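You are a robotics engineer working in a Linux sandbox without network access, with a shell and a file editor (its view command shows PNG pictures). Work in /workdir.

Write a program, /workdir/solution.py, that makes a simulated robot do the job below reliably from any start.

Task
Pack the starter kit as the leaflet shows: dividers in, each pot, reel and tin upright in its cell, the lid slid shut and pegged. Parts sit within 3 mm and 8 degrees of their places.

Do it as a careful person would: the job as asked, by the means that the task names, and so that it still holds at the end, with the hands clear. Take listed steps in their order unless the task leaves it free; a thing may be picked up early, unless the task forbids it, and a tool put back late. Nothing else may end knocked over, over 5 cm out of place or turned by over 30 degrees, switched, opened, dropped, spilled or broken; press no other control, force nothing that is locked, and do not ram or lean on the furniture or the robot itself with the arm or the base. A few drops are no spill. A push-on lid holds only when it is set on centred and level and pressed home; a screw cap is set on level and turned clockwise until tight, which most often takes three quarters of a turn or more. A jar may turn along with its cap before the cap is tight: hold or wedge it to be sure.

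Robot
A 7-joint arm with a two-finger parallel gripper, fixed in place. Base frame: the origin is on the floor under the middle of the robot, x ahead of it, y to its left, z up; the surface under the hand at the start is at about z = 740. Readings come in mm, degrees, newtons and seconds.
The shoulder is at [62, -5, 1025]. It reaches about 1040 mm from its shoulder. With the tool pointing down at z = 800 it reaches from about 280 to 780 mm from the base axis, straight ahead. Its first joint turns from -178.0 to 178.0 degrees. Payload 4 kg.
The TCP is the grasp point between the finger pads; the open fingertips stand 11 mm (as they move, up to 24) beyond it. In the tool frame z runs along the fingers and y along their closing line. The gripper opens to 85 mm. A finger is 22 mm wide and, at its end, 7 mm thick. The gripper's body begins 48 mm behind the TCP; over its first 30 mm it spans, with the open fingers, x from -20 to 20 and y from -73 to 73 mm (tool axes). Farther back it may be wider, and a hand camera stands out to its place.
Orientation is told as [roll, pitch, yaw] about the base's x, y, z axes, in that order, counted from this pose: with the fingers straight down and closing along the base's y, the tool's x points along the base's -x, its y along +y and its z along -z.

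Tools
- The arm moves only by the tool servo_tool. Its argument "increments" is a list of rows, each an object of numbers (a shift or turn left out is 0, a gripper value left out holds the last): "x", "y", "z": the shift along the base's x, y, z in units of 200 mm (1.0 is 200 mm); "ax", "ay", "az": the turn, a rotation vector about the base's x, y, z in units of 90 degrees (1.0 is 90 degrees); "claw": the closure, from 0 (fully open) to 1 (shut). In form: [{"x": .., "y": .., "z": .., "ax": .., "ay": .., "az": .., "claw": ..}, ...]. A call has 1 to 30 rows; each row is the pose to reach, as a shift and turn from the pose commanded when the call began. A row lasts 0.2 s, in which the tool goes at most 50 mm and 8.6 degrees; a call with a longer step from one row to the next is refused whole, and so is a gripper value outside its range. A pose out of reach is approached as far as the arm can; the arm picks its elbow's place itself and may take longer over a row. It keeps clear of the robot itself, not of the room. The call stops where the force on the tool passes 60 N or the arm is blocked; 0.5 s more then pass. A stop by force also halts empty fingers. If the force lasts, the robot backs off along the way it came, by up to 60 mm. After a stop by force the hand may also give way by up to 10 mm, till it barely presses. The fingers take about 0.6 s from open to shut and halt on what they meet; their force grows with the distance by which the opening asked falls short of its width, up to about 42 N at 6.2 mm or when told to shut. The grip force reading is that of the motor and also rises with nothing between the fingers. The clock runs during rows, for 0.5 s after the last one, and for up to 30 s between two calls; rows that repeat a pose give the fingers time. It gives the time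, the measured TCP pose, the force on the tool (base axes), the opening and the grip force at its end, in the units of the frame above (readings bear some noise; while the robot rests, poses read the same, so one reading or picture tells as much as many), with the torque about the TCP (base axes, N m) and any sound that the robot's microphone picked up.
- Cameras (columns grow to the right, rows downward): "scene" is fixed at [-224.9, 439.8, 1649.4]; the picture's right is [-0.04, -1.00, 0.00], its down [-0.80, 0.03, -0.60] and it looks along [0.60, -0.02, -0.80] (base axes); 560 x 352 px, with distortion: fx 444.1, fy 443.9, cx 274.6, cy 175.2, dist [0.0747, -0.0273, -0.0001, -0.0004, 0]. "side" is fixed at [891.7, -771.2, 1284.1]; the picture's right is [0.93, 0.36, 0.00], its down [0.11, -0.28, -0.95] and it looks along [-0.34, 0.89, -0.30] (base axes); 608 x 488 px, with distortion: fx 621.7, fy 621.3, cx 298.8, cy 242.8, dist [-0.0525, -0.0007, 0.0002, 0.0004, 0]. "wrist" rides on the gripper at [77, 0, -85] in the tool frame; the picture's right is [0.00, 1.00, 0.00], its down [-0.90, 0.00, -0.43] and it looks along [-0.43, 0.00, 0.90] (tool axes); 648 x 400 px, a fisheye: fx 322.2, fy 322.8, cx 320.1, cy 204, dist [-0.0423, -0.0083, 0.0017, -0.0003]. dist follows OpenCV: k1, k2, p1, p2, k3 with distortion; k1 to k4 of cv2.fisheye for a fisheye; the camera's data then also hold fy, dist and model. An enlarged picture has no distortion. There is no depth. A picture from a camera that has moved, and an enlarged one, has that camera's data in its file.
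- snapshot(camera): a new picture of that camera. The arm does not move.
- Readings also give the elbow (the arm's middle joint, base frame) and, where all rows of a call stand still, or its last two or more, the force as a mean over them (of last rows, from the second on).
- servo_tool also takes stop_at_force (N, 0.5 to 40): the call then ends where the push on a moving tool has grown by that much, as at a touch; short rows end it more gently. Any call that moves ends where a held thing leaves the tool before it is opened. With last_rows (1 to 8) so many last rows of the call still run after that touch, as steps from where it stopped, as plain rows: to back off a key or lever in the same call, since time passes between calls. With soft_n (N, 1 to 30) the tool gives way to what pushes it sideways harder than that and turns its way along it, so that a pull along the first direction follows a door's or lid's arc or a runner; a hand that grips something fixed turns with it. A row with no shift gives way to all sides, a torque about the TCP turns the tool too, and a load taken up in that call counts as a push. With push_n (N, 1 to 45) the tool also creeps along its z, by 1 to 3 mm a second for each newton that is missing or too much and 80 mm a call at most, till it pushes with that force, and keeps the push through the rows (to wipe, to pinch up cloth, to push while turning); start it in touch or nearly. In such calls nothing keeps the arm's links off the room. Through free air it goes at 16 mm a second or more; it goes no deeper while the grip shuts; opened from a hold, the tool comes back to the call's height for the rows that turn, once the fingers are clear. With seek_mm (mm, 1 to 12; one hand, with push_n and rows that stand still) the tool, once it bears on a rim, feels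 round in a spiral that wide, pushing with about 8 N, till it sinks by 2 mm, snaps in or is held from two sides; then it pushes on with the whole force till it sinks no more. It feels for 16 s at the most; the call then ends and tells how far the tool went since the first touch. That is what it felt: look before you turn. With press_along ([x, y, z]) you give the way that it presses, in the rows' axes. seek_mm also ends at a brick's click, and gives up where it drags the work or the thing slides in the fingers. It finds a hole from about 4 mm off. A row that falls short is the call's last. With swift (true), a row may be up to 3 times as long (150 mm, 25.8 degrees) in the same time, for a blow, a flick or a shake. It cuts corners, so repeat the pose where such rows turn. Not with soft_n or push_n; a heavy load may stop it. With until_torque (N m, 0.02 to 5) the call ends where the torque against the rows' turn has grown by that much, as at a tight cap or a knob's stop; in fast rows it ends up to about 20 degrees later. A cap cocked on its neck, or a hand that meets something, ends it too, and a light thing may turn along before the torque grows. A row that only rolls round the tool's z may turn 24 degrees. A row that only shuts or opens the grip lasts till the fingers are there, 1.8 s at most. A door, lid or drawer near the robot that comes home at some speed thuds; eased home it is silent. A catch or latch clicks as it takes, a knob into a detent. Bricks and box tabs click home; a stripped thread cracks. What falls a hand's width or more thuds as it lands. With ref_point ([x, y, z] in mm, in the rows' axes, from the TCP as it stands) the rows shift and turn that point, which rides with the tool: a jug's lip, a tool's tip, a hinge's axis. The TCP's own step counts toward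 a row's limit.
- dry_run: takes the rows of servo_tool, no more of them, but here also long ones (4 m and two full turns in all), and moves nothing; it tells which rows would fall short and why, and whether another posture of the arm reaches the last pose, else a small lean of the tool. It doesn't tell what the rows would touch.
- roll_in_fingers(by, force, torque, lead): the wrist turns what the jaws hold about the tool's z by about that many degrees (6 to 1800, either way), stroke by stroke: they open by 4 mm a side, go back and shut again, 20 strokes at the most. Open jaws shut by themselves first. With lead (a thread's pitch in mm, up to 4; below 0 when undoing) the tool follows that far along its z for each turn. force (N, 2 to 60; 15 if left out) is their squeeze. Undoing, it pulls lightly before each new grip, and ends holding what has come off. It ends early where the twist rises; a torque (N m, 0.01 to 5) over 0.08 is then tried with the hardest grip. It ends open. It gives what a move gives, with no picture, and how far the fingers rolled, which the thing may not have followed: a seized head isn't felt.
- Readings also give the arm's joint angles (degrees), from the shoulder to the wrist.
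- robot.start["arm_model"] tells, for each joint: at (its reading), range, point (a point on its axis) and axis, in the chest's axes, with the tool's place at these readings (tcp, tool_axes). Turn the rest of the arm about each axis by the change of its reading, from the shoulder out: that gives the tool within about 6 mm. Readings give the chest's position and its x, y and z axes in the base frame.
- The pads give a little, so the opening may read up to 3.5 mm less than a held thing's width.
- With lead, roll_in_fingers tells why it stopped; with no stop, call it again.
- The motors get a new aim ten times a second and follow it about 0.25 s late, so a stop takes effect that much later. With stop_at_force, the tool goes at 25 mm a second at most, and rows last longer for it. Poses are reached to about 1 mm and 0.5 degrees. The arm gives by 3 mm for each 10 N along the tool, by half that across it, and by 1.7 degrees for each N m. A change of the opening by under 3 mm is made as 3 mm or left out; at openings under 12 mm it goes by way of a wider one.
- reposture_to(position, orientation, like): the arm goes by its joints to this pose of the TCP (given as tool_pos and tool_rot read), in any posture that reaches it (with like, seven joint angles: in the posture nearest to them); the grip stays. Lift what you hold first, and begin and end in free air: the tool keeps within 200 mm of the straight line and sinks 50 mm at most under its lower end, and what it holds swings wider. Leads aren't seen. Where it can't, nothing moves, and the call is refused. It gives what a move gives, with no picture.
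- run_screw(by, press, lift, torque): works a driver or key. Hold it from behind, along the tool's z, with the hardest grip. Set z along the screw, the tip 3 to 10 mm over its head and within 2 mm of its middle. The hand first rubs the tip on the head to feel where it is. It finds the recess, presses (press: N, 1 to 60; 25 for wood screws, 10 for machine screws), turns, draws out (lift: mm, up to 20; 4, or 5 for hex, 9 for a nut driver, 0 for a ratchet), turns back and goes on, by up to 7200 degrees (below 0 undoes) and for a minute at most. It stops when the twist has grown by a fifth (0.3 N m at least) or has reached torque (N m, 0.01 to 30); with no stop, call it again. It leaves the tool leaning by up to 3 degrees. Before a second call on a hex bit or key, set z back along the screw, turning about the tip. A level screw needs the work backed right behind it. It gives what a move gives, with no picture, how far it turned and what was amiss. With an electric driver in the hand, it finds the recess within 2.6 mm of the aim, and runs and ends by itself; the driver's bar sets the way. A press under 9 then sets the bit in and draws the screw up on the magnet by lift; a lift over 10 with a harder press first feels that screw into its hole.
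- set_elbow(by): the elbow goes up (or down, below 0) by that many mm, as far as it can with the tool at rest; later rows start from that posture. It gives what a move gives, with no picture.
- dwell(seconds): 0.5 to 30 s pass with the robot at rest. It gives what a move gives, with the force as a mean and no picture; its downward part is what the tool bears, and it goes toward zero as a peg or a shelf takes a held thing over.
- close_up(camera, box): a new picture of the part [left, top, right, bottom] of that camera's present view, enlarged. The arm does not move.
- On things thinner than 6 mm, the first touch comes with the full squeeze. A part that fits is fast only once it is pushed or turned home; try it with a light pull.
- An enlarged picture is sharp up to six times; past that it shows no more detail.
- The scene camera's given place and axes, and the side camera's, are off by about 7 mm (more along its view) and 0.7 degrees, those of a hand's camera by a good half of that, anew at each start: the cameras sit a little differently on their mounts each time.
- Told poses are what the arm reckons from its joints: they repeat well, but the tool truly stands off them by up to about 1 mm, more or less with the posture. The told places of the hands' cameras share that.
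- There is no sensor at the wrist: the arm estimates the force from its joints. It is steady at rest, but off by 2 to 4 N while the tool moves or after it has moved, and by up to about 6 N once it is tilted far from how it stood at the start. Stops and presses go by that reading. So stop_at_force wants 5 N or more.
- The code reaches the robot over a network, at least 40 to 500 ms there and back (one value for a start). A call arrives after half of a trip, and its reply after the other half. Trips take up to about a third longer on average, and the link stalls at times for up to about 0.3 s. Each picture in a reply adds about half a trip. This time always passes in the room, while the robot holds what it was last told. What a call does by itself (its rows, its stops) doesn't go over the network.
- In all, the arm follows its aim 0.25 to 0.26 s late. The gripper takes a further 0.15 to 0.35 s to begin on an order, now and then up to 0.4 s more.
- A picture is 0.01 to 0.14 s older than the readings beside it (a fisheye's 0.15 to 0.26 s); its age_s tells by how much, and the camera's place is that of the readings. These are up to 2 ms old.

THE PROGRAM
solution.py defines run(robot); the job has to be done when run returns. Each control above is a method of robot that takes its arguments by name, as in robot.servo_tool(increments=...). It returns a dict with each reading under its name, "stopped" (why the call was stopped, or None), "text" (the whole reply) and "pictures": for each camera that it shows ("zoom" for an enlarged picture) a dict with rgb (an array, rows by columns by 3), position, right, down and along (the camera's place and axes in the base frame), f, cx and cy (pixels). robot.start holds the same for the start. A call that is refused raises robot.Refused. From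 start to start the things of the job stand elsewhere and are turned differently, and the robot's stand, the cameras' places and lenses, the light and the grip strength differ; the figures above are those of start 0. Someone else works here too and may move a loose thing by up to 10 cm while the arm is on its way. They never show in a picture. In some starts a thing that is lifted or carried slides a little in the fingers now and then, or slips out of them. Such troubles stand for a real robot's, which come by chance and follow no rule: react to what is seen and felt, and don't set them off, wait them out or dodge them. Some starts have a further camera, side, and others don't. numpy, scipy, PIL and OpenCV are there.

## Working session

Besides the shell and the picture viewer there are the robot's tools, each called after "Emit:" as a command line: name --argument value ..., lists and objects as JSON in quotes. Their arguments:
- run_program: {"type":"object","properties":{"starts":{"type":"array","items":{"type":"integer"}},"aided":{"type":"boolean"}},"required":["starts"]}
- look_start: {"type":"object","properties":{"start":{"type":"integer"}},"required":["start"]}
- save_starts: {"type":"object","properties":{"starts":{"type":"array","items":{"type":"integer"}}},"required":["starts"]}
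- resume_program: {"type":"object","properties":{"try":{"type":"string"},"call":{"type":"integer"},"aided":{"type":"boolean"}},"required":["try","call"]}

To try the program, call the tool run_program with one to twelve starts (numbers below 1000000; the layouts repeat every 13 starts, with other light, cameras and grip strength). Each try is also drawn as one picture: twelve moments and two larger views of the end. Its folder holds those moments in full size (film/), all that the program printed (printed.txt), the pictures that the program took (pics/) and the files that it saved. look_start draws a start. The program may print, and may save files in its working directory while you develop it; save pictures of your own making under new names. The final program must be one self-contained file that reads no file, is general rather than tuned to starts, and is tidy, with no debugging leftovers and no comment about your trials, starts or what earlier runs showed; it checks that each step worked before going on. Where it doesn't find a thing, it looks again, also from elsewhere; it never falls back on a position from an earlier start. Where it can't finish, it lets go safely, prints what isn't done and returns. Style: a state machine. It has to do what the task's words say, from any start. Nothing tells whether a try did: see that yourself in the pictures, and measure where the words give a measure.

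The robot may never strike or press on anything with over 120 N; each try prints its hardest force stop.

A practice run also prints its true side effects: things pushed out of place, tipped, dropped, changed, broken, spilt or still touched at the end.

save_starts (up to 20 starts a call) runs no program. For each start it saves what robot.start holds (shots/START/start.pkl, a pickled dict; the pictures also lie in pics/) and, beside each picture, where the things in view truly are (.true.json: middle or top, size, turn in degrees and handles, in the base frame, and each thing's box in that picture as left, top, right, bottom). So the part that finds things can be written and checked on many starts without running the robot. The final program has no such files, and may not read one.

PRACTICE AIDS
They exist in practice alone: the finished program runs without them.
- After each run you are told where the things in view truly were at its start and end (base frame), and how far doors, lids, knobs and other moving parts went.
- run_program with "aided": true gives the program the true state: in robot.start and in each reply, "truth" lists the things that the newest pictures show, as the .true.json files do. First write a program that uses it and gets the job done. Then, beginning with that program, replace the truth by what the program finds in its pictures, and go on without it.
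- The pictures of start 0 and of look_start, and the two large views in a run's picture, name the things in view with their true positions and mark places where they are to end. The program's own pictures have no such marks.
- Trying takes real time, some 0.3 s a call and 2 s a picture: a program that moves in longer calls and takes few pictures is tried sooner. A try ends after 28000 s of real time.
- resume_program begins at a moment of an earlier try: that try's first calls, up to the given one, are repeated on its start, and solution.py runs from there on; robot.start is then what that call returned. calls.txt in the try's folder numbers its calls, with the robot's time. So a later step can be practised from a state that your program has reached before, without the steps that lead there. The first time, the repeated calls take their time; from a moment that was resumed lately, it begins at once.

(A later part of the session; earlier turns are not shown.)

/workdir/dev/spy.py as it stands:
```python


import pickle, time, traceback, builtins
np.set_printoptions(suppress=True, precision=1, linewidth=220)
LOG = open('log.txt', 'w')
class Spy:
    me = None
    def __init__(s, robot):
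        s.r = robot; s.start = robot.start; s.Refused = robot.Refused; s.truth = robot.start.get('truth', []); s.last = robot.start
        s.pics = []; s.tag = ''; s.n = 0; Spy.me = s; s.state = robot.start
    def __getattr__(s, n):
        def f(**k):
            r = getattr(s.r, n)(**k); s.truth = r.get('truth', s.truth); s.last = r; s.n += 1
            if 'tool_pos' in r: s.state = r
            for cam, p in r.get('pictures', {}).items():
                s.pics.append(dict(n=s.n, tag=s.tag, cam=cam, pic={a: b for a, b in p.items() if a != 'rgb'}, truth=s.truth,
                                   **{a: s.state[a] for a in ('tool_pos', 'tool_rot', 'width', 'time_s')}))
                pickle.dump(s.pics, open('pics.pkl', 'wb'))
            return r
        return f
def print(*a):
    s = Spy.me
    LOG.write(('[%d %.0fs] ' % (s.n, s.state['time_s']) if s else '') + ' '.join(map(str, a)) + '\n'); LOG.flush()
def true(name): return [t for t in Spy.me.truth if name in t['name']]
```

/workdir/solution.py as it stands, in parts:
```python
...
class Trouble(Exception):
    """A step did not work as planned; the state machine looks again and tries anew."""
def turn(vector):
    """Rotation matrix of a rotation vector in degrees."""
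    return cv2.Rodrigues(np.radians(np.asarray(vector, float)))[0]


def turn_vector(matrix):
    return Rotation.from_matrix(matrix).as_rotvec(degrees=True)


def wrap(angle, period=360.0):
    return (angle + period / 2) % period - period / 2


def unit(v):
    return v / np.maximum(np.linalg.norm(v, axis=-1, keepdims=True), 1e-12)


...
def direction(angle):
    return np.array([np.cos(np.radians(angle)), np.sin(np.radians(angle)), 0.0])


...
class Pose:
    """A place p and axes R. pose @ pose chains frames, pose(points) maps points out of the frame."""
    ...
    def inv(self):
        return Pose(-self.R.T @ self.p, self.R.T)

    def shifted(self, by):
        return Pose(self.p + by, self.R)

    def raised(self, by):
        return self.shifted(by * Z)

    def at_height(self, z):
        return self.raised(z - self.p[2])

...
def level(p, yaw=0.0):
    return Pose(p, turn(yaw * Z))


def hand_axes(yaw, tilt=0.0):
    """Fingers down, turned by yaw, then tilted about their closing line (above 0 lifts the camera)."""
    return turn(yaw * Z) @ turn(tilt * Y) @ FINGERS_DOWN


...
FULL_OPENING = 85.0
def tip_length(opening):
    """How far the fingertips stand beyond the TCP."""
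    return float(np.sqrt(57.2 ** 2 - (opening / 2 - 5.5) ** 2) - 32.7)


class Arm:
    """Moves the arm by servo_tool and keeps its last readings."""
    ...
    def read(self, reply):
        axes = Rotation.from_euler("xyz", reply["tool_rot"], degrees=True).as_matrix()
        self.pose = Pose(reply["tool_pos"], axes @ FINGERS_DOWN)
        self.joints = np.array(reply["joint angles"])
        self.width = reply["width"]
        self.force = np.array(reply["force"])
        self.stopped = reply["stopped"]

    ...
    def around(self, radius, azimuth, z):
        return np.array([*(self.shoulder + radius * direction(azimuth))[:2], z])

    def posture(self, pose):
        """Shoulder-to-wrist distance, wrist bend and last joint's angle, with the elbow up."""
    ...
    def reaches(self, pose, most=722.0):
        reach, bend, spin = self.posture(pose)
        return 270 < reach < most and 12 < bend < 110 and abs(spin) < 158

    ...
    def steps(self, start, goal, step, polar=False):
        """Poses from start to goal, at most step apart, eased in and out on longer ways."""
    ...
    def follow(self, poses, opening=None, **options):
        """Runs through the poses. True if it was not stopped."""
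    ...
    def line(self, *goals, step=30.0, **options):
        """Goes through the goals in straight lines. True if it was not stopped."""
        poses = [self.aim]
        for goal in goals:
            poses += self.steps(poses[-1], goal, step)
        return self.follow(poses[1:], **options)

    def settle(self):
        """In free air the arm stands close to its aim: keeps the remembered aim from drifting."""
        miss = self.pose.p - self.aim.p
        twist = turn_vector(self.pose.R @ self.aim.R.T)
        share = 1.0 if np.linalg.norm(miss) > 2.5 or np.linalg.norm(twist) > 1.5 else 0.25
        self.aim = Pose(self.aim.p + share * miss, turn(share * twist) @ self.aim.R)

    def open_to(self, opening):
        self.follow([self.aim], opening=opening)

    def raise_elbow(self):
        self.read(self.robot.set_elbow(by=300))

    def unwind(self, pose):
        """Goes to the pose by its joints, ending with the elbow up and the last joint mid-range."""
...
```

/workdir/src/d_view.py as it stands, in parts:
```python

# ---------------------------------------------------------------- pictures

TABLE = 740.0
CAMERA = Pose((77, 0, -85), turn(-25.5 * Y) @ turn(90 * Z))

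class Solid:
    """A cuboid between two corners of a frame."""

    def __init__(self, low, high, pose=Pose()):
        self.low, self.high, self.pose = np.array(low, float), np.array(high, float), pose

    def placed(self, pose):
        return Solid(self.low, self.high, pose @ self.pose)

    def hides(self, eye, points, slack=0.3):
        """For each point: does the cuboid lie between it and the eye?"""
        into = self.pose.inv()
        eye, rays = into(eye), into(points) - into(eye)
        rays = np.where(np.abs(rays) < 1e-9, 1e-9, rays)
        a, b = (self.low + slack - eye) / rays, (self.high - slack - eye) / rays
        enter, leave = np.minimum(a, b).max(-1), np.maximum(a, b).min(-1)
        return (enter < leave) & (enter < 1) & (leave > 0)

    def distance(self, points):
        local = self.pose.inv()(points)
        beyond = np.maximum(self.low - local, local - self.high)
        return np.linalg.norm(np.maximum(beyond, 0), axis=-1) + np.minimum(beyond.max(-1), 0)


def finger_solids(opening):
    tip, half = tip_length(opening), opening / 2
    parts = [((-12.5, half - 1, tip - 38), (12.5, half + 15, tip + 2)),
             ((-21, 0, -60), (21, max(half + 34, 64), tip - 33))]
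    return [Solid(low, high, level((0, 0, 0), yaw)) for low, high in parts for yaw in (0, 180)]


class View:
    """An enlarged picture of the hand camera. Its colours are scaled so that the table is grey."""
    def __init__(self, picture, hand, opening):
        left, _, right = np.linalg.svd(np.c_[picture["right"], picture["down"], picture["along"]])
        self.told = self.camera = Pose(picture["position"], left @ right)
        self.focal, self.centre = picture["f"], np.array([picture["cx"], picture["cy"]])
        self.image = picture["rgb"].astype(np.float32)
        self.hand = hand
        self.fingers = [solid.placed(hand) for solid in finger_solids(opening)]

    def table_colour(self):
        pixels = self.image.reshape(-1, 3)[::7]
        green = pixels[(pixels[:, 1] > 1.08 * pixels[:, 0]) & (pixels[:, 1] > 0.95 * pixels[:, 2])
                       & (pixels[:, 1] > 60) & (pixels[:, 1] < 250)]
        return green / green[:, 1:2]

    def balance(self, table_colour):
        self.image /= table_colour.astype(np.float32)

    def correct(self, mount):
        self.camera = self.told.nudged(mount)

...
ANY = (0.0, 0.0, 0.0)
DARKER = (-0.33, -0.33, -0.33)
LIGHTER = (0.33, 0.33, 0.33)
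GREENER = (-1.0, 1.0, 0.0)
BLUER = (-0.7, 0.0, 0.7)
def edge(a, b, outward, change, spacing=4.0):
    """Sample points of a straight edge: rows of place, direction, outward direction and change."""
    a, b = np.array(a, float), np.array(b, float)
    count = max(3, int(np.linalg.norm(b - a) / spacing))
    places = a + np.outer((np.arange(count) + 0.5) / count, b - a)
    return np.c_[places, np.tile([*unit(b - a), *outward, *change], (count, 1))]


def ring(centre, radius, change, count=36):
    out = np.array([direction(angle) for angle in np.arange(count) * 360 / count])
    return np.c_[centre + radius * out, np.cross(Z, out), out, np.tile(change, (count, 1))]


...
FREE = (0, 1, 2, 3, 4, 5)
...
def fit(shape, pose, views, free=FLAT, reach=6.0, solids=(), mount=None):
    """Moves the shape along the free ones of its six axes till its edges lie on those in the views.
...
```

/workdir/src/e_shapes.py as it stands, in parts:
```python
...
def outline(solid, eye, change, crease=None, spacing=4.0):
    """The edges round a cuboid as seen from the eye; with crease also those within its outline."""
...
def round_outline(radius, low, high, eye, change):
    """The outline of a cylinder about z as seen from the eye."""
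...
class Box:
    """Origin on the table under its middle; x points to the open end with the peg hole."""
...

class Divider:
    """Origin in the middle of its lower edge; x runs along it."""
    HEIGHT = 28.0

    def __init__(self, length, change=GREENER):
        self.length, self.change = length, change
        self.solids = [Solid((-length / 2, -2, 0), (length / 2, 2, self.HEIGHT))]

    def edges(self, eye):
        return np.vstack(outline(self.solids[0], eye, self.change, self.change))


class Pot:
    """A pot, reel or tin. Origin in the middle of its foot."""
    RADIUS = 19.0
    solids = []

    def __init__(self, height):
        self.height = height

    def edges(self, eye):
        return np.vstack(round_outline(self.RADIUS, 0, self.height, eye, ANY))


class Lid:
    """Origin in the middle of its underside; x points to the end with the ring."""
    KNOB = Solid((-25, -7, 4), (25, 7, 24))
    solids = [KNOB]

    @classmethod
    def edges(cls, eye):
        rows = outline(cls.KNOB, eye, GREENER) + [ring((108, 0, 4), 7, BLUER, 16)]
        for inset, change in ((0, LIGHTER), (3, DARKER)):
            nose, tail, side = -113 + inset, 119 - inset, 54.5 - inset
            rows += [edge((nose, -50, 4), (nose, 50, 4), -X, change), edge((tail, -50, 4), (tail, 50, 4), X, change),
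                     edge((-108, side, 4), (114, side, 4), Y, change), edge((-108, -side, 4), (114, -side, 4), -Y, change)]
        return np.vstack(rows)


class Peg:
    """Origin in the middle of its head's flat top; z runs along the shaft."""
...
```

View /workdir/v/m.png

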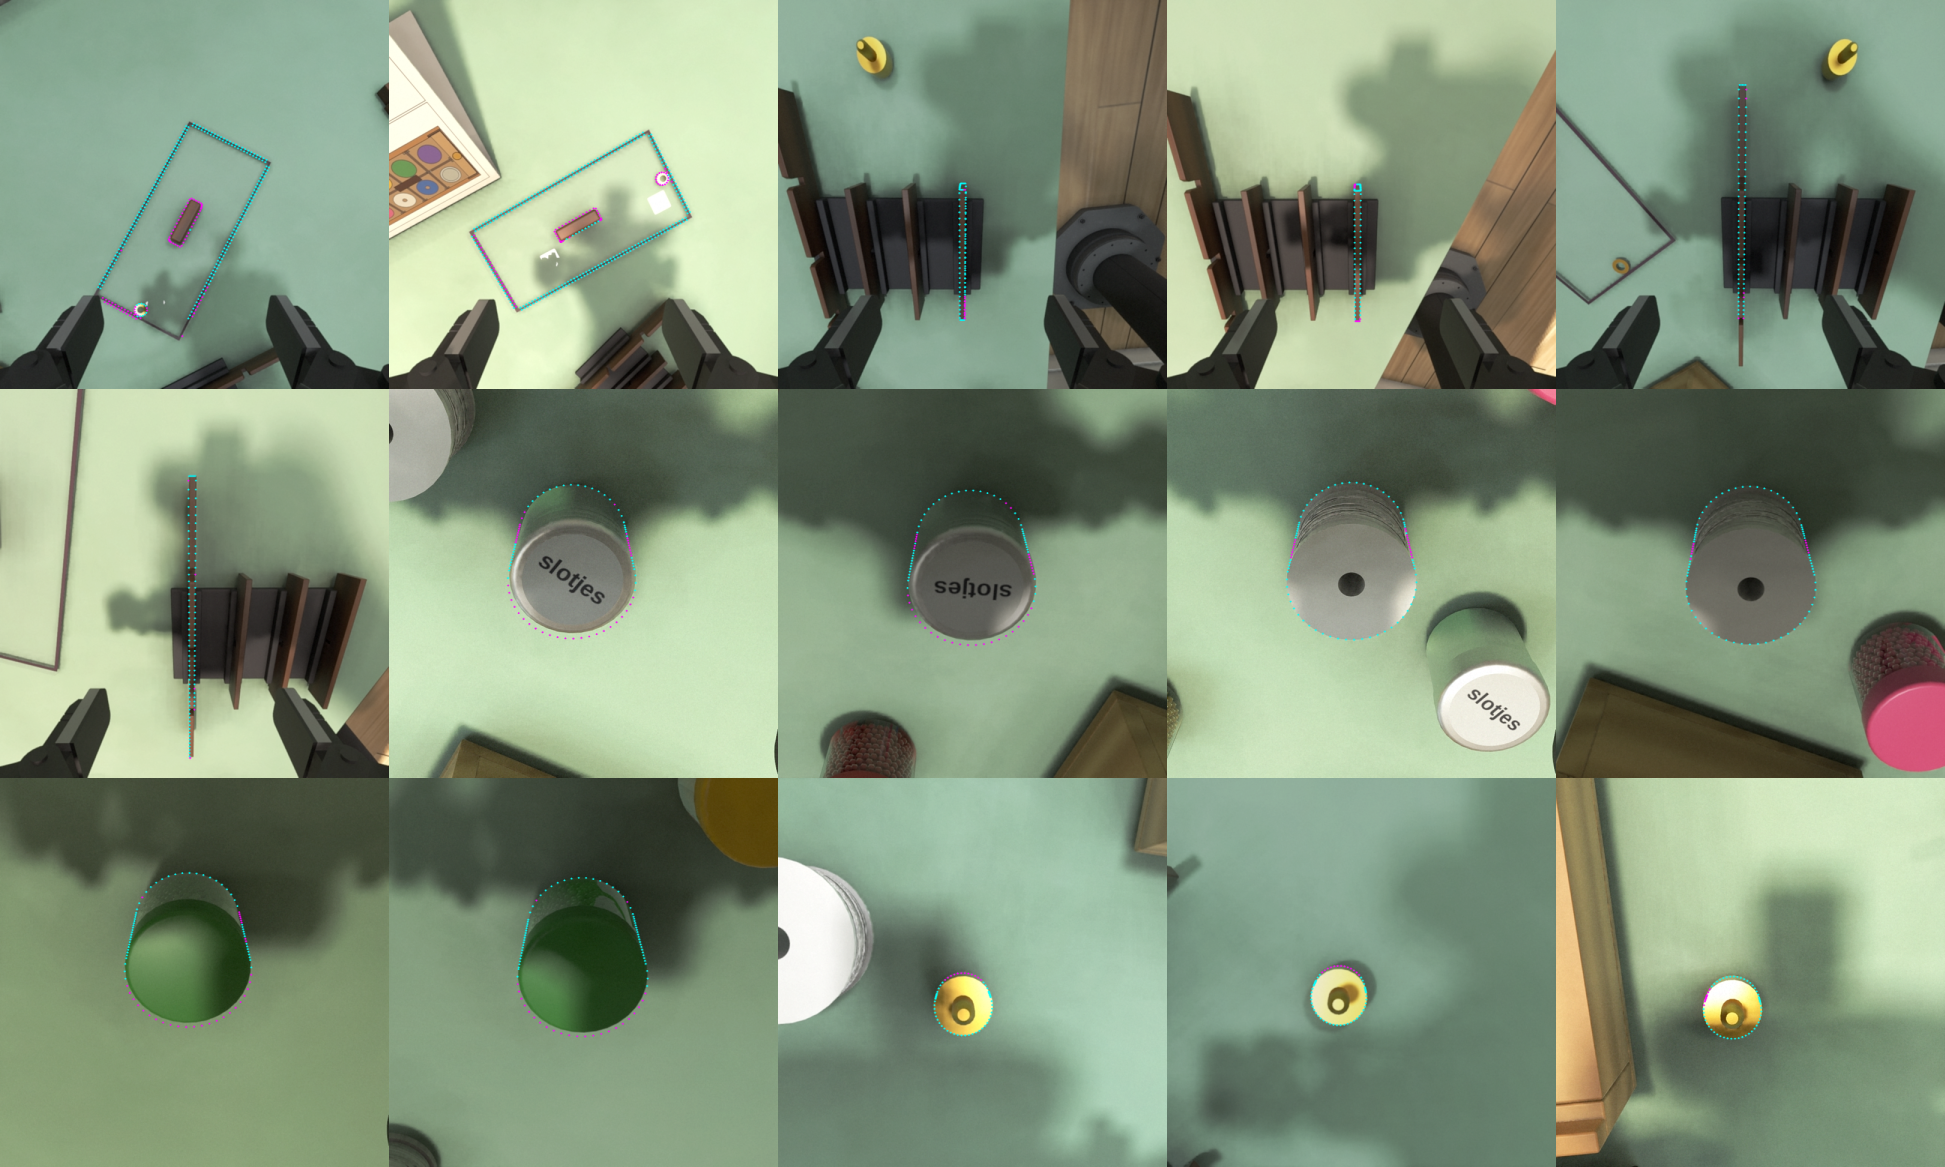

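```bash
cd /workdir && python - <<'E'
s=open('src/e_shapes.py').read()
i=s.index('class Divider:')
s=s[:i]+'''class Divider:
    """Origin in the middle of its lower edge; x runs along it. The long one has notches on top."""
    HEIGHT = 28.0

    def __init__(self, length, notches=(), change=GREENER):
        self.length, self.notches, self.change = length, notches, change
        self.bulk = Solid((-length / 2, -2, 0), (length / 2, 2, self.HEIGHT))
        self.solids = [self.bulk]

    def over_wood(self):
        return Divider(self.length, self.notches, ANY)

    def edges(self, eye):
        rows = np.vstack(outline(self.bulk, eye, self.change, self.change))
        for x in self.notches:
            rows = rows[(np.abs(rows[:, 0] - x) > 6) | (rows[:, 2] < 20)]
        return rows


class Pot:
    """A pot, reel or tin. Origin in the middle of its foot."""
    RADIUS = 19.0
    solids = []

    def __init__(self, height, rounding):
        self.height, self.rounding = height, rounding
        self.bulk = Column(self.RADIUS, height)

    def edges(self, eye):
        return np.vstack(round_outline(self.RADIUS, self.rounding, self.height - self.rounding, eye, ANY))


class Lid:
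    """Origin in the middle of its underside; x points to the end with the ring."""
    KNOB = Solid((-24, -6.3, 4), (24, 6.3, 22.5))
    bulk = Solid((-119, -55.5, 0), (119, 55.5, 5))
    solids = [KNOB]

    @classmethod
    def edges(cls, eye):
        rows = outline(cls.KNOB, eye, GREENER) + [ring((108, 0, 4), 7, BLUER, 16)]
        for inset, change in ((0, LIGHTER), (2.8, DARKER)):
            nose, tail, side = -113 + inset, 119 - inset, 54.5 - inset
            rows += [edge((nose, -50, 4), (nose, 50, 4), -X, change),
                     edge((tail, -50, 4), (tail, 50, 4), X, change),
                     edge((-108, side, 4), (114, side, 4), Y, change),
                     edge((-108, -side, 4), (114, -side, 4), -Y, change)]
        return np.vstack(rows)


class Peg:
    """Origin on the top of its head; z runs along the shaft."""
    bulk = Column(8, 32)
    solids = []

    @classmethod
    def edges(cls, eye):
        return np.vstack(round_outline(8, 1.2, 14, eye, BLUER))


class Part:
    """A thing to pack. home is its place in the box, pose where it was last seen (None if lost)."""

    def __init__(self, name, shape, home):
        self.name, self.shape, self.home = name, shape, home
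        self.pose, self.packed = None, False


def kit_parts():
    """The parts and their places, in the order of the leaflet."""
    parts = [Part("long divider", Divider(211, (-54, 0, 54)), level((-6.5, 0, Box.FLOOR)))]
    parts += [Part("short divider", Divider(103), level((x, 0, Box.FLOOR), 90)) for x in (-60.5, -6.5, 47.5)]
    rows = {27: ("red pot", "yellow pot", "green pot", "purple pot"),
            -27: ("pink pot", "white reel", "blue reel", "clasp tin")}
    for y, names in rows.items():
        for x, name in zip((-87.5, -33.5, 20.5, 74.5), names):
            shape = Pot(38, 1.5) if "tin" in name else Pot(40, 0 if "reel" in name else 1.2)
            parts.append(Part(name, shape, level((x, y, Box.FLOOR))))
    return parts + [Part("lid", Lid, level((2.5, 0, Box.LEDGE))),
                    Part("peg", Peg, Pose(Box.HOLE + 18 * Z, turn(180 * X)))]
'''
open('src/e_shapes.py','w').write(s)
s=open('src/d_view.py').read()
s=s.replace('''def finger_solids''','''class Column:
    """A cylinder that stands on the origin of a frame."""

    def __init__(self, radius, height, pose=Pose()):
        self.radius, self.height, self.pose = radius, height, pose

    def placed(self, pose):
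        return Column(self.radius, self.height, pose @ self.pose)

    def distance(self, points):
        local = self.pose.inv()(points)
        return overshoot(np.stack([np.hypot(local[..., 0], local[..., 1]) - self.radius,
                                   np.abs(local[..., 2] - self.height / 2) - self.height / 2], -1))


def finger_solids''')
s=s.replace('''        beyond = np.maximum(self.low - local, local - self.high)
        return np.linalg.norm(np.maximum(beyond, 0), axis=-1) + np.minimum(beyond.max(-1), 0)
''','''        return overshoot(np.maximum(self.low - local, local - self.high))
''')
s=s.replace('''class Solid:''','''def overshoot(beyond):
    """Distance to a body (below 0 inside it), from the distances beyond its faces."""
    return np.linalg.norm(np.maximum(beyond, 0), axis=-1) + np.minimum(beyond.max(-1), 0)


class Solid:''')
open('src/d_view.py','w').write(s)
E
cat > src/f_scene.py <<'E'


# ---------------------------------------------------------------- what is known of the table

RACK = Solid((-40, -70, 0), (40, 70, 13))
PEG_BLOCK = Solid((-20, -20, 0), (20, 20, 22))
LEAFLET = Solid((-210, 0, 0), (210, 297, 1), Pose(R=turn(63 * X)))


def hand_balls(opening):
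    """The hand as rows of a point in the tool frame and a radius."""
    tip, half = tip_length(opening), opening / 2
    finger = [(x, half + y, tip - z, 0) for x in (-11, 0, 11) for y in (0, 7.5) for z in (0, 12, 24, 37)]
    finger += [(x, half + 13, tip - z, 0) for x in (-7.3, 0, 7.3) for z in (6, 16, 26, 37)]
    finger += [(x, y, z, 13) for x in (-7, 7) for y, z in
               ((half + 10, tip - 50), (half / 2 + 36, tip / 2 - 52), (half / 4 + 50, -62))]
    body = [(0, 0, -z, 41) for z in (88, 120)] + [(0, 0, -z, 48) for z in (160, 200, 250, 310)]
    body += [(89, y, -95, 25) for y in (-12, 12)] + [(66, y, -150, 27) for y in (-22, 22)]
    body += [(-41, y, -z, 20) for y in (-12, 12) for z in (90, 110)]
    return np.vstack([finger, np.array(finger) * [1, -1, 1, 1], body])


def load_balls(shape, grip):
    """A held part as balls in the tool frame."""
    bulk = shape.bulk
    if isinstance(bulk, Column):
        points = [bulk.radius * direction(angle) + z * Z for angle in range(0, 360, 45) for z in (0, bulk.height)]
    else:
        spans = [np.linspace(low, high, 2 + int((high - low) / 25)) for low, high in zip(bulk.low, bulk.high)]
        points = list(itertools.product(*spans))
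    return np.c_[grip(points), np.zeros(len(points))]


class Scene:
    """Where the things were last seen."""

    def __init__(self):
        self.parts = kit_parts()
        self.box = self.rack = self.peg_block = self.leaflet = None
        self.walls = []

    def move_box(self, pose):
        for part in self.parts:
            if part.packed:
                part.pose = pose @ self.box.inv() @ part.pose
        self.box = pose

    def obstacles(self, but=(), box=None):
        """All known bodies but those of the given parts; with box, as if the box stood there."""
        box = box or self.box
        bodies = list(self.walls)
        for solid, pose in ((RACK, self.rack), (PEG_BLOCK, self.peg_block), (LEAFLET, self.leaflet)):
            if pose is not None:
                bodies.append(solid.placed(pose))
        if box is not None and Box not in but:
            bodies += [solid.placed(box) for solid in Box.solids]
        for part in self.parts:
            if part.pose is not None and part not in but and not (part.packed and Box in but):
                pose = box @ self.box.inv() @ part.pose if part.packed else part.pose
                bodies += [part.shape.bulk.placed(pose)] + [Lid.KNOB.placed(pose)] * (part.shape is Lid)
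        return bodies


def clearance(poses, balls, bodies):
    """For each pose of the hand, the least gap between its balls and the bodies or the table."""
    points = np.array([pose(balls[:, :3]) for pose in poses])
    gaps = np.where(balls[:, 3] > 0, points[..., 2] - TABLE, np.inf)
    for body in bodies:
        gaps = np.minimum(gaps, body.distance(points))
    return (gaps - balls[:, 3]).min(1)
E
cat > src/h_hand.py <<'E'


# ---------------------------------------------------------------- moving, looking and gripping

CRUISE = 865.0
WIDE = (124, 0, 524, 300)
NEAR = (144, 0, 504, 300)


class Hand:
    """The arm with its camera, in the scene: moves that keep clear, looks and grips."""

    def __init__(self, robot, scene):
        self.robot, self.scene, self.arm = robot, scene, Arm(robot)
        self.mount = np.zeros(6)
        self.table_colour = None
        self.held = self.grip = None

    def picture(self, window=NEAR):
        reply = self.robot.close_up(camera="wrist", box=list(window))
        view = View(reply["pictures"]["zoom"], self.arm.pose, self.arm.width)
        view.correct(self.mount)
        if self.table_colour is not None:
            view.balance(self.table_colour)
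        return view

    def balls(self, opening=None):
        balls = hand_balls(self.arm.width if opening is None else opening)
        return balls if self.held is None else np.vstack([balls, load_balls(self.held.shape, self.grip)])

    def rank(self, options, opening, but=(), want=8.0, least=1.0, box=None):
        """Sorts options of (cost, poses...) by room and ease; leaves out those that can't be taken."""
        options = [option for option in options if all(self.arm.reaches(pose) for pose in option[1:])]
        if not options:
            return []
        poses = [pose for option in options for pose in option[1:]]
        gaps = clearance(poses, hand_balls(opening), self.scene.obstacles([self.held, *but], box))
        gaps = gaps.reshape(len(options), -1).min(1)
        spin = self.arm.posture(self.arm.aim)[2]
        costs = [option[0] - min(gap, want) + abs(self.arm.posture(option[1])[2] - spin) / 300
                 + max(0, abs(self.arm.posture(option[1])[2]) - 130) / 30 for option, gap in zip(options, gaps)]
        return [options[index] for index in np.argsort(costs) if gaps[index] >= least]

    def choose(self, what, options, opening, **rules):
        ranked = self.rank(options, opening, **rules)
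        if not ranked:
            raise Trouble(f"no room or reach to {what}")
        return ranked[0][1:]

    def lifted(self, pose, height):
        """The pose at this height or above, drawn in as far as the arm's reach asks."""
        pose = pose.at_height(max(height, pose.p[2]))
        while self.arm.posture(pose)[0] > 724:
            pose = pose.shifted(-4 * direction(self.arm.azimuth(pose.p)))
        return pose

    def travel(self, goal, opening=None, height=CRUISE):
        """Goes up, round and down to the goal on the lowest way that keeps clear of all known things."""
        arm = self.arm
        balls = self.balls(max(arm.width, opening or 0))
        bodies = self.scene.obstacles([self.held])
        ways = []
        for rise, radius in itertools.product((0, 30, 80, 160), (None, 560, 460)):
            first, last = self.lifted(arm.aim, height + rise), self.lifted(goal, height + rise)
            stops = [first, last]
            if radius:
                stops[1:1] = [pose.shifted(min(0, radius - arm.radius(pose.p)) * direction(arm.azimuth(pose.p)))
                              for pose in (first, last)]
            across = [pose for a, b in zip(stops, stops[1:]) for pose in arm.steps(a, b, 40, polar=True)]
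            gaps = clearance(across, balls, bodies)
            gap = min(gaps.min(), 15) - 50 * any(arm.posture(pose)[0] < 240 for pose in across)
            ways.append((gap, first, across))
            if gap >= min(15, gaps[0] - 1, gaps[-1] - 1) > 5:
                ways = ways[-1:]
                break
        gap, first, across = max(ways, key=lambda way: way[0])
        if gap < 2:
            raise Trouble("no free way")
        if opening is not None:
            self.go(first)
        self.must(arm.follow(arm.steps(arm.aim, first, 25) + across + arm.steps(across[-1], goal, 25), opening))
        if abs(arm.joints[2]) > 25:
            arm.raise_elbow()
        if np.linalg.norm(arm.pose.p - goal.p) > 6 or np.linalg.norm(turn_vector(arm.pose.R @ goal.R.T)) > 4:
            arm.aim = arm.pose
            raise Trouble("the arm fell short of its goal")
        arm.settle()

    def must(self, arrived):
        self.check_hold()
        if not arrived:
            raise Trouble(f"stopped on the way: {self.arm.stopped}")

    def check_hold(self):
        if self.held is not None and (self.arm.width < self.held_width - 2.5
                                      or "left the tool" in (self.arm.stopped or "")):
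            part, self.held = self.held, None
            part.pose = None
            raise Trouble(f"the {part.name} slipped out of the fingers")

    def go(self, *goals, step=20.0):
        self.must(self.arm.line(*goals, step=step))

    def feel(self, *goals, force=8.0, step=5.0):
        """Goes through the goals slowly. True if it met something on the way."""
        arrived = self.arm.line(*goals, step=step, stop_at_force=force)
        self.check_hold()
        return not arrived

    def look_at(self, point, distance, yaws=range(0, 360, 30)):
        """Takes a picture of the point from as straight above it as the arm can."""
        sight = CAMERA(distance * unit(np.array([0, -0.17, 1])))
        options = [(abs(tilt - 10) / 5, Pose(point - hand_axes(yaw, tilt) @ sight, hand_axes(yaw, tilt)))
                   for yaw in yaws for tilt in range(-20, 70, 10)]
        self.travel(*self.choose("look", options, self.arm.width, want=25, least=12))
        return self.picture()

    def take(self, part, grasp, width):
        """From above the grasp: goes down to it and grips the part."""
        if self.feel(grasp, force=10, step=8):
            raise Trouble(f"met something on the way down to the {part.name}")
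        self.arm.open_to(0)
        if not width - 3.5 < self.arm.width < width + 2:
            raise Trouble(f"the fingers did not close on the {part.name}")
        self.held, self.held_width, self.grip = part, self.arm.width, self.arm.pose.inv() @ part.pose
        across = self.grip(part.shape.centre)[1]
        self.grip = self.grip.shifted(-across * Y)

    def holding_at(self, pose):
        """The pose of the hand that brings the held part to this pose."""
        return pose @ self.grip.inv()

    def release(self, opening):
        part, self.held = self.held, None
        part.pose = self.arm.pose @ self.grip
        self.arm.open_to(opening)

    def touch_down(self, pose, force):
        """Presses down with the fingertips at the pose, from just above. Returns by how much they stay above it."""
        self.go(pose.raised(8))
        if not self.feel(pose.raised(-6), force=force, step=2):
            return -6.0
        return self.arm.pose.p[2] - pose.p[2]
E
python - <<'E'
s=open('/workdir/src/e_shapes.py').read()
s=s.replace("    HEIGHT = 28.0\n","    HEIGHT = 28.0\n    centre = 14 * Z\n").replace("    RADIUS = 19.0\n","    RADIUS = 19.0\n    centre = 20 * Z\n").replace("    solids = [KNOB]\n","    centre = 14 * Z\n    solids = [KNOB]\n").replace("    bulk = Column(8, 32)\n","    bulk = Column(8, 32)\n    centre = 7 * Z\n")
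open('/workdir/src/e_shapes.py','w').write(s)
E
cat > src/i_job.py <<'E'


# ---------------------------------------------------------------- the job

class Job:
    def __init__(self, robot):
        self.robot, self.scene = robot, Scene()
        self.hand = Hand(robot, self.scene)
        self.arm = self.hand.arm
        camera = robot.start["pictures"]["scene"]
        watched = camera["position"] + camera["along"] * (TABLE - camera["position"][2]) / camera["along"][2]
        self.middle = self.arm.azimuth(watched)

    def sweep(self):
        arm, hand = self.arm, self.hand
        azimuths = self.middle + np.array([-39, -13, 13, 39])
        if arm.azimuth(arm.pose.p) > self.middle:
            azimuths = azimuths[::-1]
        views = []
        for azimuth in azimuths:
            pose = Pose(arm.around(535, azimuth, 1100), hand_axes(azimuth - 180, 22))
            if hand.table_colour is None and not views:
                arm.unwind(pose)
            else:
                hand.travel(pose, height=1000)
            views.append(hand.picture(WIDE))
        if hand.table_colour is None:
            hand.table_colour = np.median(np.vstack([view.table_colour() for view in views]), 0)
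            for view in views:
                view.balance(hand.table_colour)
        return views

    def calibrate(self):
        """Finds how the camera sits on the hand, from the box seen from several sides."""
        hand, scene = self.hand, self.scene
        views = []
        facing = self.arm.azimuth(scene.box.p) - 180
        for turned, x, y, z in ((0, 0, 0, 190), (-100, 50, 0, 150), (-50, -70, 20, 130),
                                (40, 70, -20, 130), (100, -50, 0, 150), (100, 60, 0, 120)):
            options = [(abs(more) / 5 + back / 10, Pose(scene.box((x, y, z)) + back * direction(facing),
                                                        hand_axes(facing + turned + more)))
                       for more in (0, -20, 20, -40, 40) for back in (0, 30, 60, 100)]
            hand.travel(*hand.choose("look at the box", options, FULL_OPENING, want=25, least=12))
            views.append(hand.picture())
        mount = hand.mount.copy()
        pose, _ = fit(Box, scene.box, views, reach=14, mount=mount)
        shares = [fit(Box, pose, [view], free=(), reach=0.5)[1] for view in views]
        print('calib', mount, np.round(shares, 2).tolist(), err(pose, 'kit box'))
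        if min(shares) < 0.55:
            raise Trouble("the box was not where it had been seen")
        hand.mount = mount
        scene.move_box(pose)

    def measure_box(self, view):
        held = [] if self.hand.held is None else self.hand.held.shape.solids
        solids = [solid.placed(self.arm.pose @ self.hand.grip) for solid in held]
        pose, share = fit(Box, self.scene.box, [view], reach=5, solids=solids)
        print('box', '%.2f' % share, (self.scene.box.inv() @ pose).p[:2].round(2).tolist(), round(wrap(pose.yaw - self.scene.box.yaw), 2))
        if share < 0.5:
            raise Trouble("the box was not where it had been seen")
        self.scene.move_box(pose)

    def pack_divider(self, part):
        hand, scene, arm = self.hand, self.scene, self.arm
        half, short = part.shape.length / 2, not part.shape.notches
        wall = (Box.RIM if short else Box.LEDGE) - Box.FLOOR
        grip = Pose((15 * short, 0, 9.5 + tip_length(4)), hand_axes(180))
        ends = [level((0, 0, 0), yaw) for yaw in (0, 180)]

        def grasp():
            part.pose = part.pose @ min(ends, key=lambda end: abs(wrap((part.pose @ end @ grip).yaw - hover.yaw)))
            return part.pose @ grip

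        hover, _ = hand.choose("take the divider", [(0, (part.pose @ end @ grip).raised(45), part.pose @ end @ grip)
                                                    for end in ends], 18, but=[part])
        hand.travel(hover, opening=18)
        part.pose, share = fit(part.shape, part.pose, [hand.picture()], reach=6)
        print('divider', '%.2f' % share, err(part.pose, part.name))
        if share < 0.5:
            raise Trouble("the divider was not where it had been seen")
        hand.go(grasp().raised(28))
        hand.take(part, grasp(), 4)
        hand.go(arm.aim.raised(20), step=8)
        hand.go(arm.aim.raised(25))
        print(' grip', hand.grip.p, turn_vector(hand.grip.R @ grip.R), arm.width)
        g, share = fit(part.shape, arm.pose @ hand.grip, [hand.picture()], free=FREE, reach=3)
        d = hand.grip.inv() @ arm.pose.inv() @ g
        print(' in hand', '%.2f' % share, d.p.round(2).tolist(), turn_vector(d.R).round(2).tolist())

        def at(shift, height, pitch):
            """The hand's pose with the divider's leading lower corner shifted along its slot, at this height."""
            corner = Pose((half + shift, 0, height), turn(pitch * Y)) @ Pose((-half, 0, 0))
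            return hand.holding_at(scene.box @ part.home @ end @ corner)

        options = []
        for end in ends:
            options.append((0, at(0, 70, 0), at(0, 0, 0)))
        hover, _ = hand.choose("reach into the box", options, 18, least=-3)
        end = ends[[option[1] is hover for option in options].index(True)]
        hand.travel(hover)
        view = hand.picture()
        self.measure_box(view)
        g, share = fit(part.shape.over_wood(), arm.pose @ hand.grip, [view], free=FREE, reach=3)
        d = hand.grip.inv() @ arm.pose.inv() @ g
        print(' in hand', '%.2f' % share, d.p.round(2).tolist(), turn_vector(d.R).round(2).tolist())
        pitch = np.degrees(4.5 / half)

        def rep(tag):
            q = (scene.box @ part.home @ end).inv() @ arm.pose @ hand.grip
            print('  ', tag, q.p.round(2).tolist(), turn_vector(q.R).round(2).tolist(), 'f', (scene.box @ part.home @ end).R.T @ arm.force, Spy.me.state['moment'], (arm.stopped or '')[:30])
        hand.go(at(-2.5, wall + 6, pitch)); rep('hover')
        hand.feel(at(-2.5, wall - 4.5, pitch), step=3); rep('low end')
        hand.go(at(1.2, wall - 4.5, pitch), step=2); rep('touch')
        hand.go(at(1.2, wall - 4.5, 0), step=1); rep('level')
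        hand.feel(at(0.2, wall - 9, 0), at(0.2, -1.5, 0), force=10, step=3); rep('down')
        hand.release(16)
        hand.go(arm.aim.raised(60))
        part.packed = True
        self.measure_box(hand.picture())
        print('result', inbox(part))
E
cat > dev/drive.py <<'E'

def tpose(t): return level([*t['centre'][:2], t['foot_top_z'][0]], t['yaw'])
def nearest(pose, name):
    ts = true({'peg': 'locking'}.get(name, name.split()[0] if 'divider' not in name and name != 'kit box' else name))
    return min(ts, key=lambda t: np.linalg.norm(np.array(t['centre']) - pose.p)) if ts else None
def err(pose, name):
    t = nearest(pose, name)
    return '' if t is None else 'err %s %.1f' % ((pose.p - tpose(t).p), wrap(pose.yaw - t['yaw'], 180))
JOB = None
def inbox(part):
    b = true('kit box'); t = nearest(JOB.scene.box @ part.home, part.name)
    if not b or t is None: return ''
    return '%s at %s yaw %.0f tilt %s z %s' % (part.name, (JOB.scene.box.inv()(t['centre']) - part.home.p)[:2], wrap(t['yaw'] - b[0]['yaw'] - part.home.yaw, 180), t['tilt'], t['foot_top_z'])
def from_truth(job):
    sc = job.scene; sc.box = tpose(true('kit box')[0]); shorts = true('short')
    for p in sc.parts:
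        t = shorts.pop(0) if p.name == 'short divider' else nearest(Pose(), p.name); p.pose = tpose(t)
    sc.rack = sc.parts[0].pose.at_height(TABLE); sc.rack = Pose((sc.parts[0].pose.p + sc.parts[1].pose.p) / 2, sc.rack.R).at_height(TABLE)
def run(robot):
    global JOB
    robot = Spy(robot); JOB = job = Job(robot)
    try:
        robot.tag = 'survey'; job.sweep(); from_truth(job)
        robot.tag = 'calib'
        try: job.calibrate()
        except Trouble: from_truth(job); job.calibrate()
        for p in job.scene.parts[:4]:
            robot.tag = p.name; job.pack_divider(p)
    except Exception: print(traceback.format_exc())
E
cat > build.sh <<'E'
#!/bin/bash
# usage: build.sh [driver]  (no driver: the final program)
cd /workdir
if [ -z "$1" ]; then cat src/*.py > solution.py; else cat src/*.py dev/spy.py dev/$1.py > solution.py; fi
python -m py_compile solution.py && wc -l solution.py
E
chmod +x build.sh; ./build.sh drive
```

```text
974 solution.py
```

Emit:
run_program --starts '[5,3,7]' --aided true

```text
start 5: the program ran to its end; ended at 139 s after 72 calls; force stops 0; side effects: none; picture: runs/010_start5/film.png
truly, at the start (base frame, mm): kit box middle [463.0, 376.0, 771.0], turned -44.0 degrees; long divider middle [655.0, 149.0, 759.0], turned -27.0 degrees; short divider middle [606.0, 52.0, 759.0], turned -27.0 degrees; short divider middle [623.0, 84.0, 759.0], turned -27.0 degrees; short divider middle [639.0, 116.0, 759.0], turned -27.0 degrees; red bead pot middle [354.0, 317.0, 760.0], turned 62.0 degrees; yellow bead pot middle [93.0, 534.0, 760.0], turned -5.0 degrees; green bead pot middle [162.0, 573.0, 760.0], turned 152.0 degrees; purple bead pot middle [527.0, 487.0, 760.0], turned -47.0 degrees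; pink bead pot middle [227.0, 445.0, 760.0], turned 23.0 degrees; white thread reel middle [248.0, 537.0, 760.0], turned 37.0 degrees; blue thread reel middle [397.0, 638.0, 760.0], turned -27.0 degrees; clasp tin middle [490.0, 556.0, 759.0], turned -12.0 degrees; sliding lid middle [799.0, 229.0, 752.0], turned -44.0 degrees; locking peg middle [583.0, 482.0, 756.0], turned -159.0 degrees; peg block middle [445.0, 219.0, 751.0], turned -45.0 degrees
truly, at the end (base frame, mm): kit box middle [463.0, 377.0, 771.0], turned -44.0 degrees; long divider middle [458.0, 381.0, 762.0], turned -44.0 degrees; short divider middle [419.0, 418.0, 762.0], turned 46.0 degrees; short divider middle [553.0, 261.0, 754.0], turned 43.0 degrees; short divider middle [639.0, 116.0, 759.0], turned -27.0 degrees; red bead pot middle [354.0, 317.0, 760.0], turned 62.0 degrees; yellow bead pot middle [93.0, 534.0, 760.0], turned -5.0 degrees; green bead pot middle [162.0, 573.0, 760.0], turned 152.0 degrees; purple bead pot middle [527.0, 487.0, 760.0], turned -47.0 degrees; pink bead pot middle [227.0, 445.0, 760.0], turned 23.0 degrees; white thread reel middle [248.0, 537.0, 760.0], turned 37.0 degrees; blue thread reel middle [397.0, 638.0, 760.0], turned -27.0 degrees; clasp tin middle [490.0, 556.0, 759.0], turned -12.0 degrees; sliding lid middle [799.0, 229.0, 752.0], turned -44.0 degrees; locking peg middle [583.0, 482.0, 756.0], turned -159.0 degrees; peg block middle [445.0, 219.0, 751.0], turned -45.0 degrees

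start 3: the program ran to its end; ended at 154 s after 99 calls; force stops 0; side effects: none; picture: runs/010_start3/film.png
truly, at the start (base frame, mm): kit box middle [437.0, 300.0, 771.0], turned 135.0 degrees; long divider middle [586.0, 110.0, 759.0], turned -73.0 degrees; short divider middle [482.0, 79.0, 759.0], turned -73.0 degrees; short divider middle [517.0, 89.0, 759.0], turned -73.0 degrees; short divider middle [551.0, 100.0, 759.0], turned -73.0 degrees; red bead pot middle [142.0, 395.0, 760.0], turned -45.0 degrees; yellow bead pot middle [598.0, 385.0, 760.0], turned 55.0 degrees; green bead pot middle [97.0, 622.0, 760.0], turned 61.0 degrees; purple bead pot middle [264.0, 490.0, 760.0], turned -39.0 degrees; pink bead pot middle [223.0, 401.0, 760.0], turned 128.0 degrees; white thread reel middle [290.0, 554.0, 760.0], turned -20.0 degrees; blue thread reel middle [455.0, 520.0, 760.0], turned 49.0 degrees; clasp tin middle [257.0, 325.0, 759.0], turned 48.0 degrees; sliding lid middle [784.0, 154.0, 752.0], turned 125.0 degrees; locking peg middle [646.0, 325.0, 756.0], turned -54.0 degrees; peg block middle [410.0, 184.0, 751.0], turned -45.0 degrees
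truly, at the end (base frame, mm): kit box middle [438.0, 301.0, 771.0], turned 136.0 degrees; long divider middle [443.0, 297.0, 762.0], turned -44.0 degrees; short divider middle [482.0, 259.0, 762.0], turned -135.0 degrees; short divider middle [443.0, 296.0, 762.0], turned -135.0 degrees; short divider middle [404.0, 334.0, 762.0], turned -134.0 degrees; red bead pot middle [142.0, 395.0, 760.0], turned -45.0 degrees; yellow bead pot middle [598.0, 385.0, 760.0], turned 55.0 degrees; green bead pot middle [97.0, 622.0, 760.0], turned 61.0 degrees; purple bead pot middle [264.0, 490.0, 760.0], turned -39.0 degrees; pink bead pot middle [223.0, 401.0, 760.0], turned 128.0 degrees; white thread reel middle [290.0, 554.0, 760.0], turned -20.0 degrees; blue thread reel middle [455.0, 520.0, 760.0], turned 49.0 degrees; clasp tin middle [257.0, 325.0, 759.0], turned 48.0 degrees; sliding lid middle [784.0, 154.0, 752.0], turned 125.0 degrees; locking peg middle [646.0, 325.0, 756.0], turned -54.0 degrees; peg block middle [410.0, 184.0, 751.0], turned -45.0 degrees

start 7: the program ran to its end; ended at 166 s after 102 calls; force stops 0; side effects: none; picture: runs/010_start7/film.png
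truly, at the start (base frame, mm): kit box middle [416.0, 370.0, 771.0], turned -45.0 degrees; long divider middle [632.0, 110.0, 759.0], turned -47.0 degrees; short divider middle [553.0, 37.0, 759.0], turned -47.0 degrees; short divider middle [579.0, 61.0, 759.0], turned -47.0 degrees; short divider middle [605.0, 86.0, 759.0], turned -47.0 degrees; red bead pot middle [284.0, 310.0, 760.0], turned 7.0 degrees; yellow bead pot middle [117.0, 648.0, 760.0], turned 10.0 degrees; green bead pot middle [160.0, 592.0, 760.0], turned -143.0 degrees; purple bead pot middle [266.0, 747.0, 760.0], turned -42.0 degrees; pink bead pot middle [327.0, 527.0, 760.0], turned -132.0 degrees; white thread reel middle [256.0, 493.0, 760.0], turned -98.0 degrees; blue thread reel middle [437.0, 518.0, 760.0], turned -11.0 degrees; clasp tin middle [207.0, 383.0, 759.0], turned -115.0 degrees; sliding lid middle [854.0, 237.0, 752.0], turned 98.0 degrees; locking peg middle [502.0, 175.0, 756.0], turned 75.0 degrees; peg block middle [375.0, 219.0, 751.0], turned -45.0 degrees
truly, at the end (base frame, mm): kit box middle [416.0, 370.0, 771.0], turned -45.0 degrees; long divider middle [412.0, 375.0, 762.0], turned -45.0 degrees; short divider middle [378.0, 417.0, 789.0], turned -135.0 degrees; short divider middle [416.0, 378.0, 788.0], turned 45.0 degrees; short divider middle [454.0, 340.0, 788.0], turned 44.0 degrees; red bead pot middle [284.0, 310.0, 760.0], turned 7.0 degrees; yellow bead pot middle [117.0, 648.0, 760.0], turned 10.0 degrees; green bead pot middle [160.0, 592.0, 760.0], turned -143.0 degrees; purple bead pot middle [266.0, 747.0, 760.0], turned -42.0 degrees; pink bead pot middle [327.0, 527.0, 760.0], turned -132.0 degrees; white thread reel middle [256.0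, 493.0, 760.0], turned -98.0 degrees; blue thread reel middle [437.0, 518.0, 760.0], turned -11.0 degrees; clasp tin middle [207.0, 383.0, 759.0], turned -115.0 degrees; sliding lid middle [854.0, 237.0, 752.0], turned 98.0 degrees; locking peg middle [502.0, 175.0, 756.0], turned 75.0 degrees; peg block middle [375.0, 219.0, 751.0], turned -45.0 degrees
```

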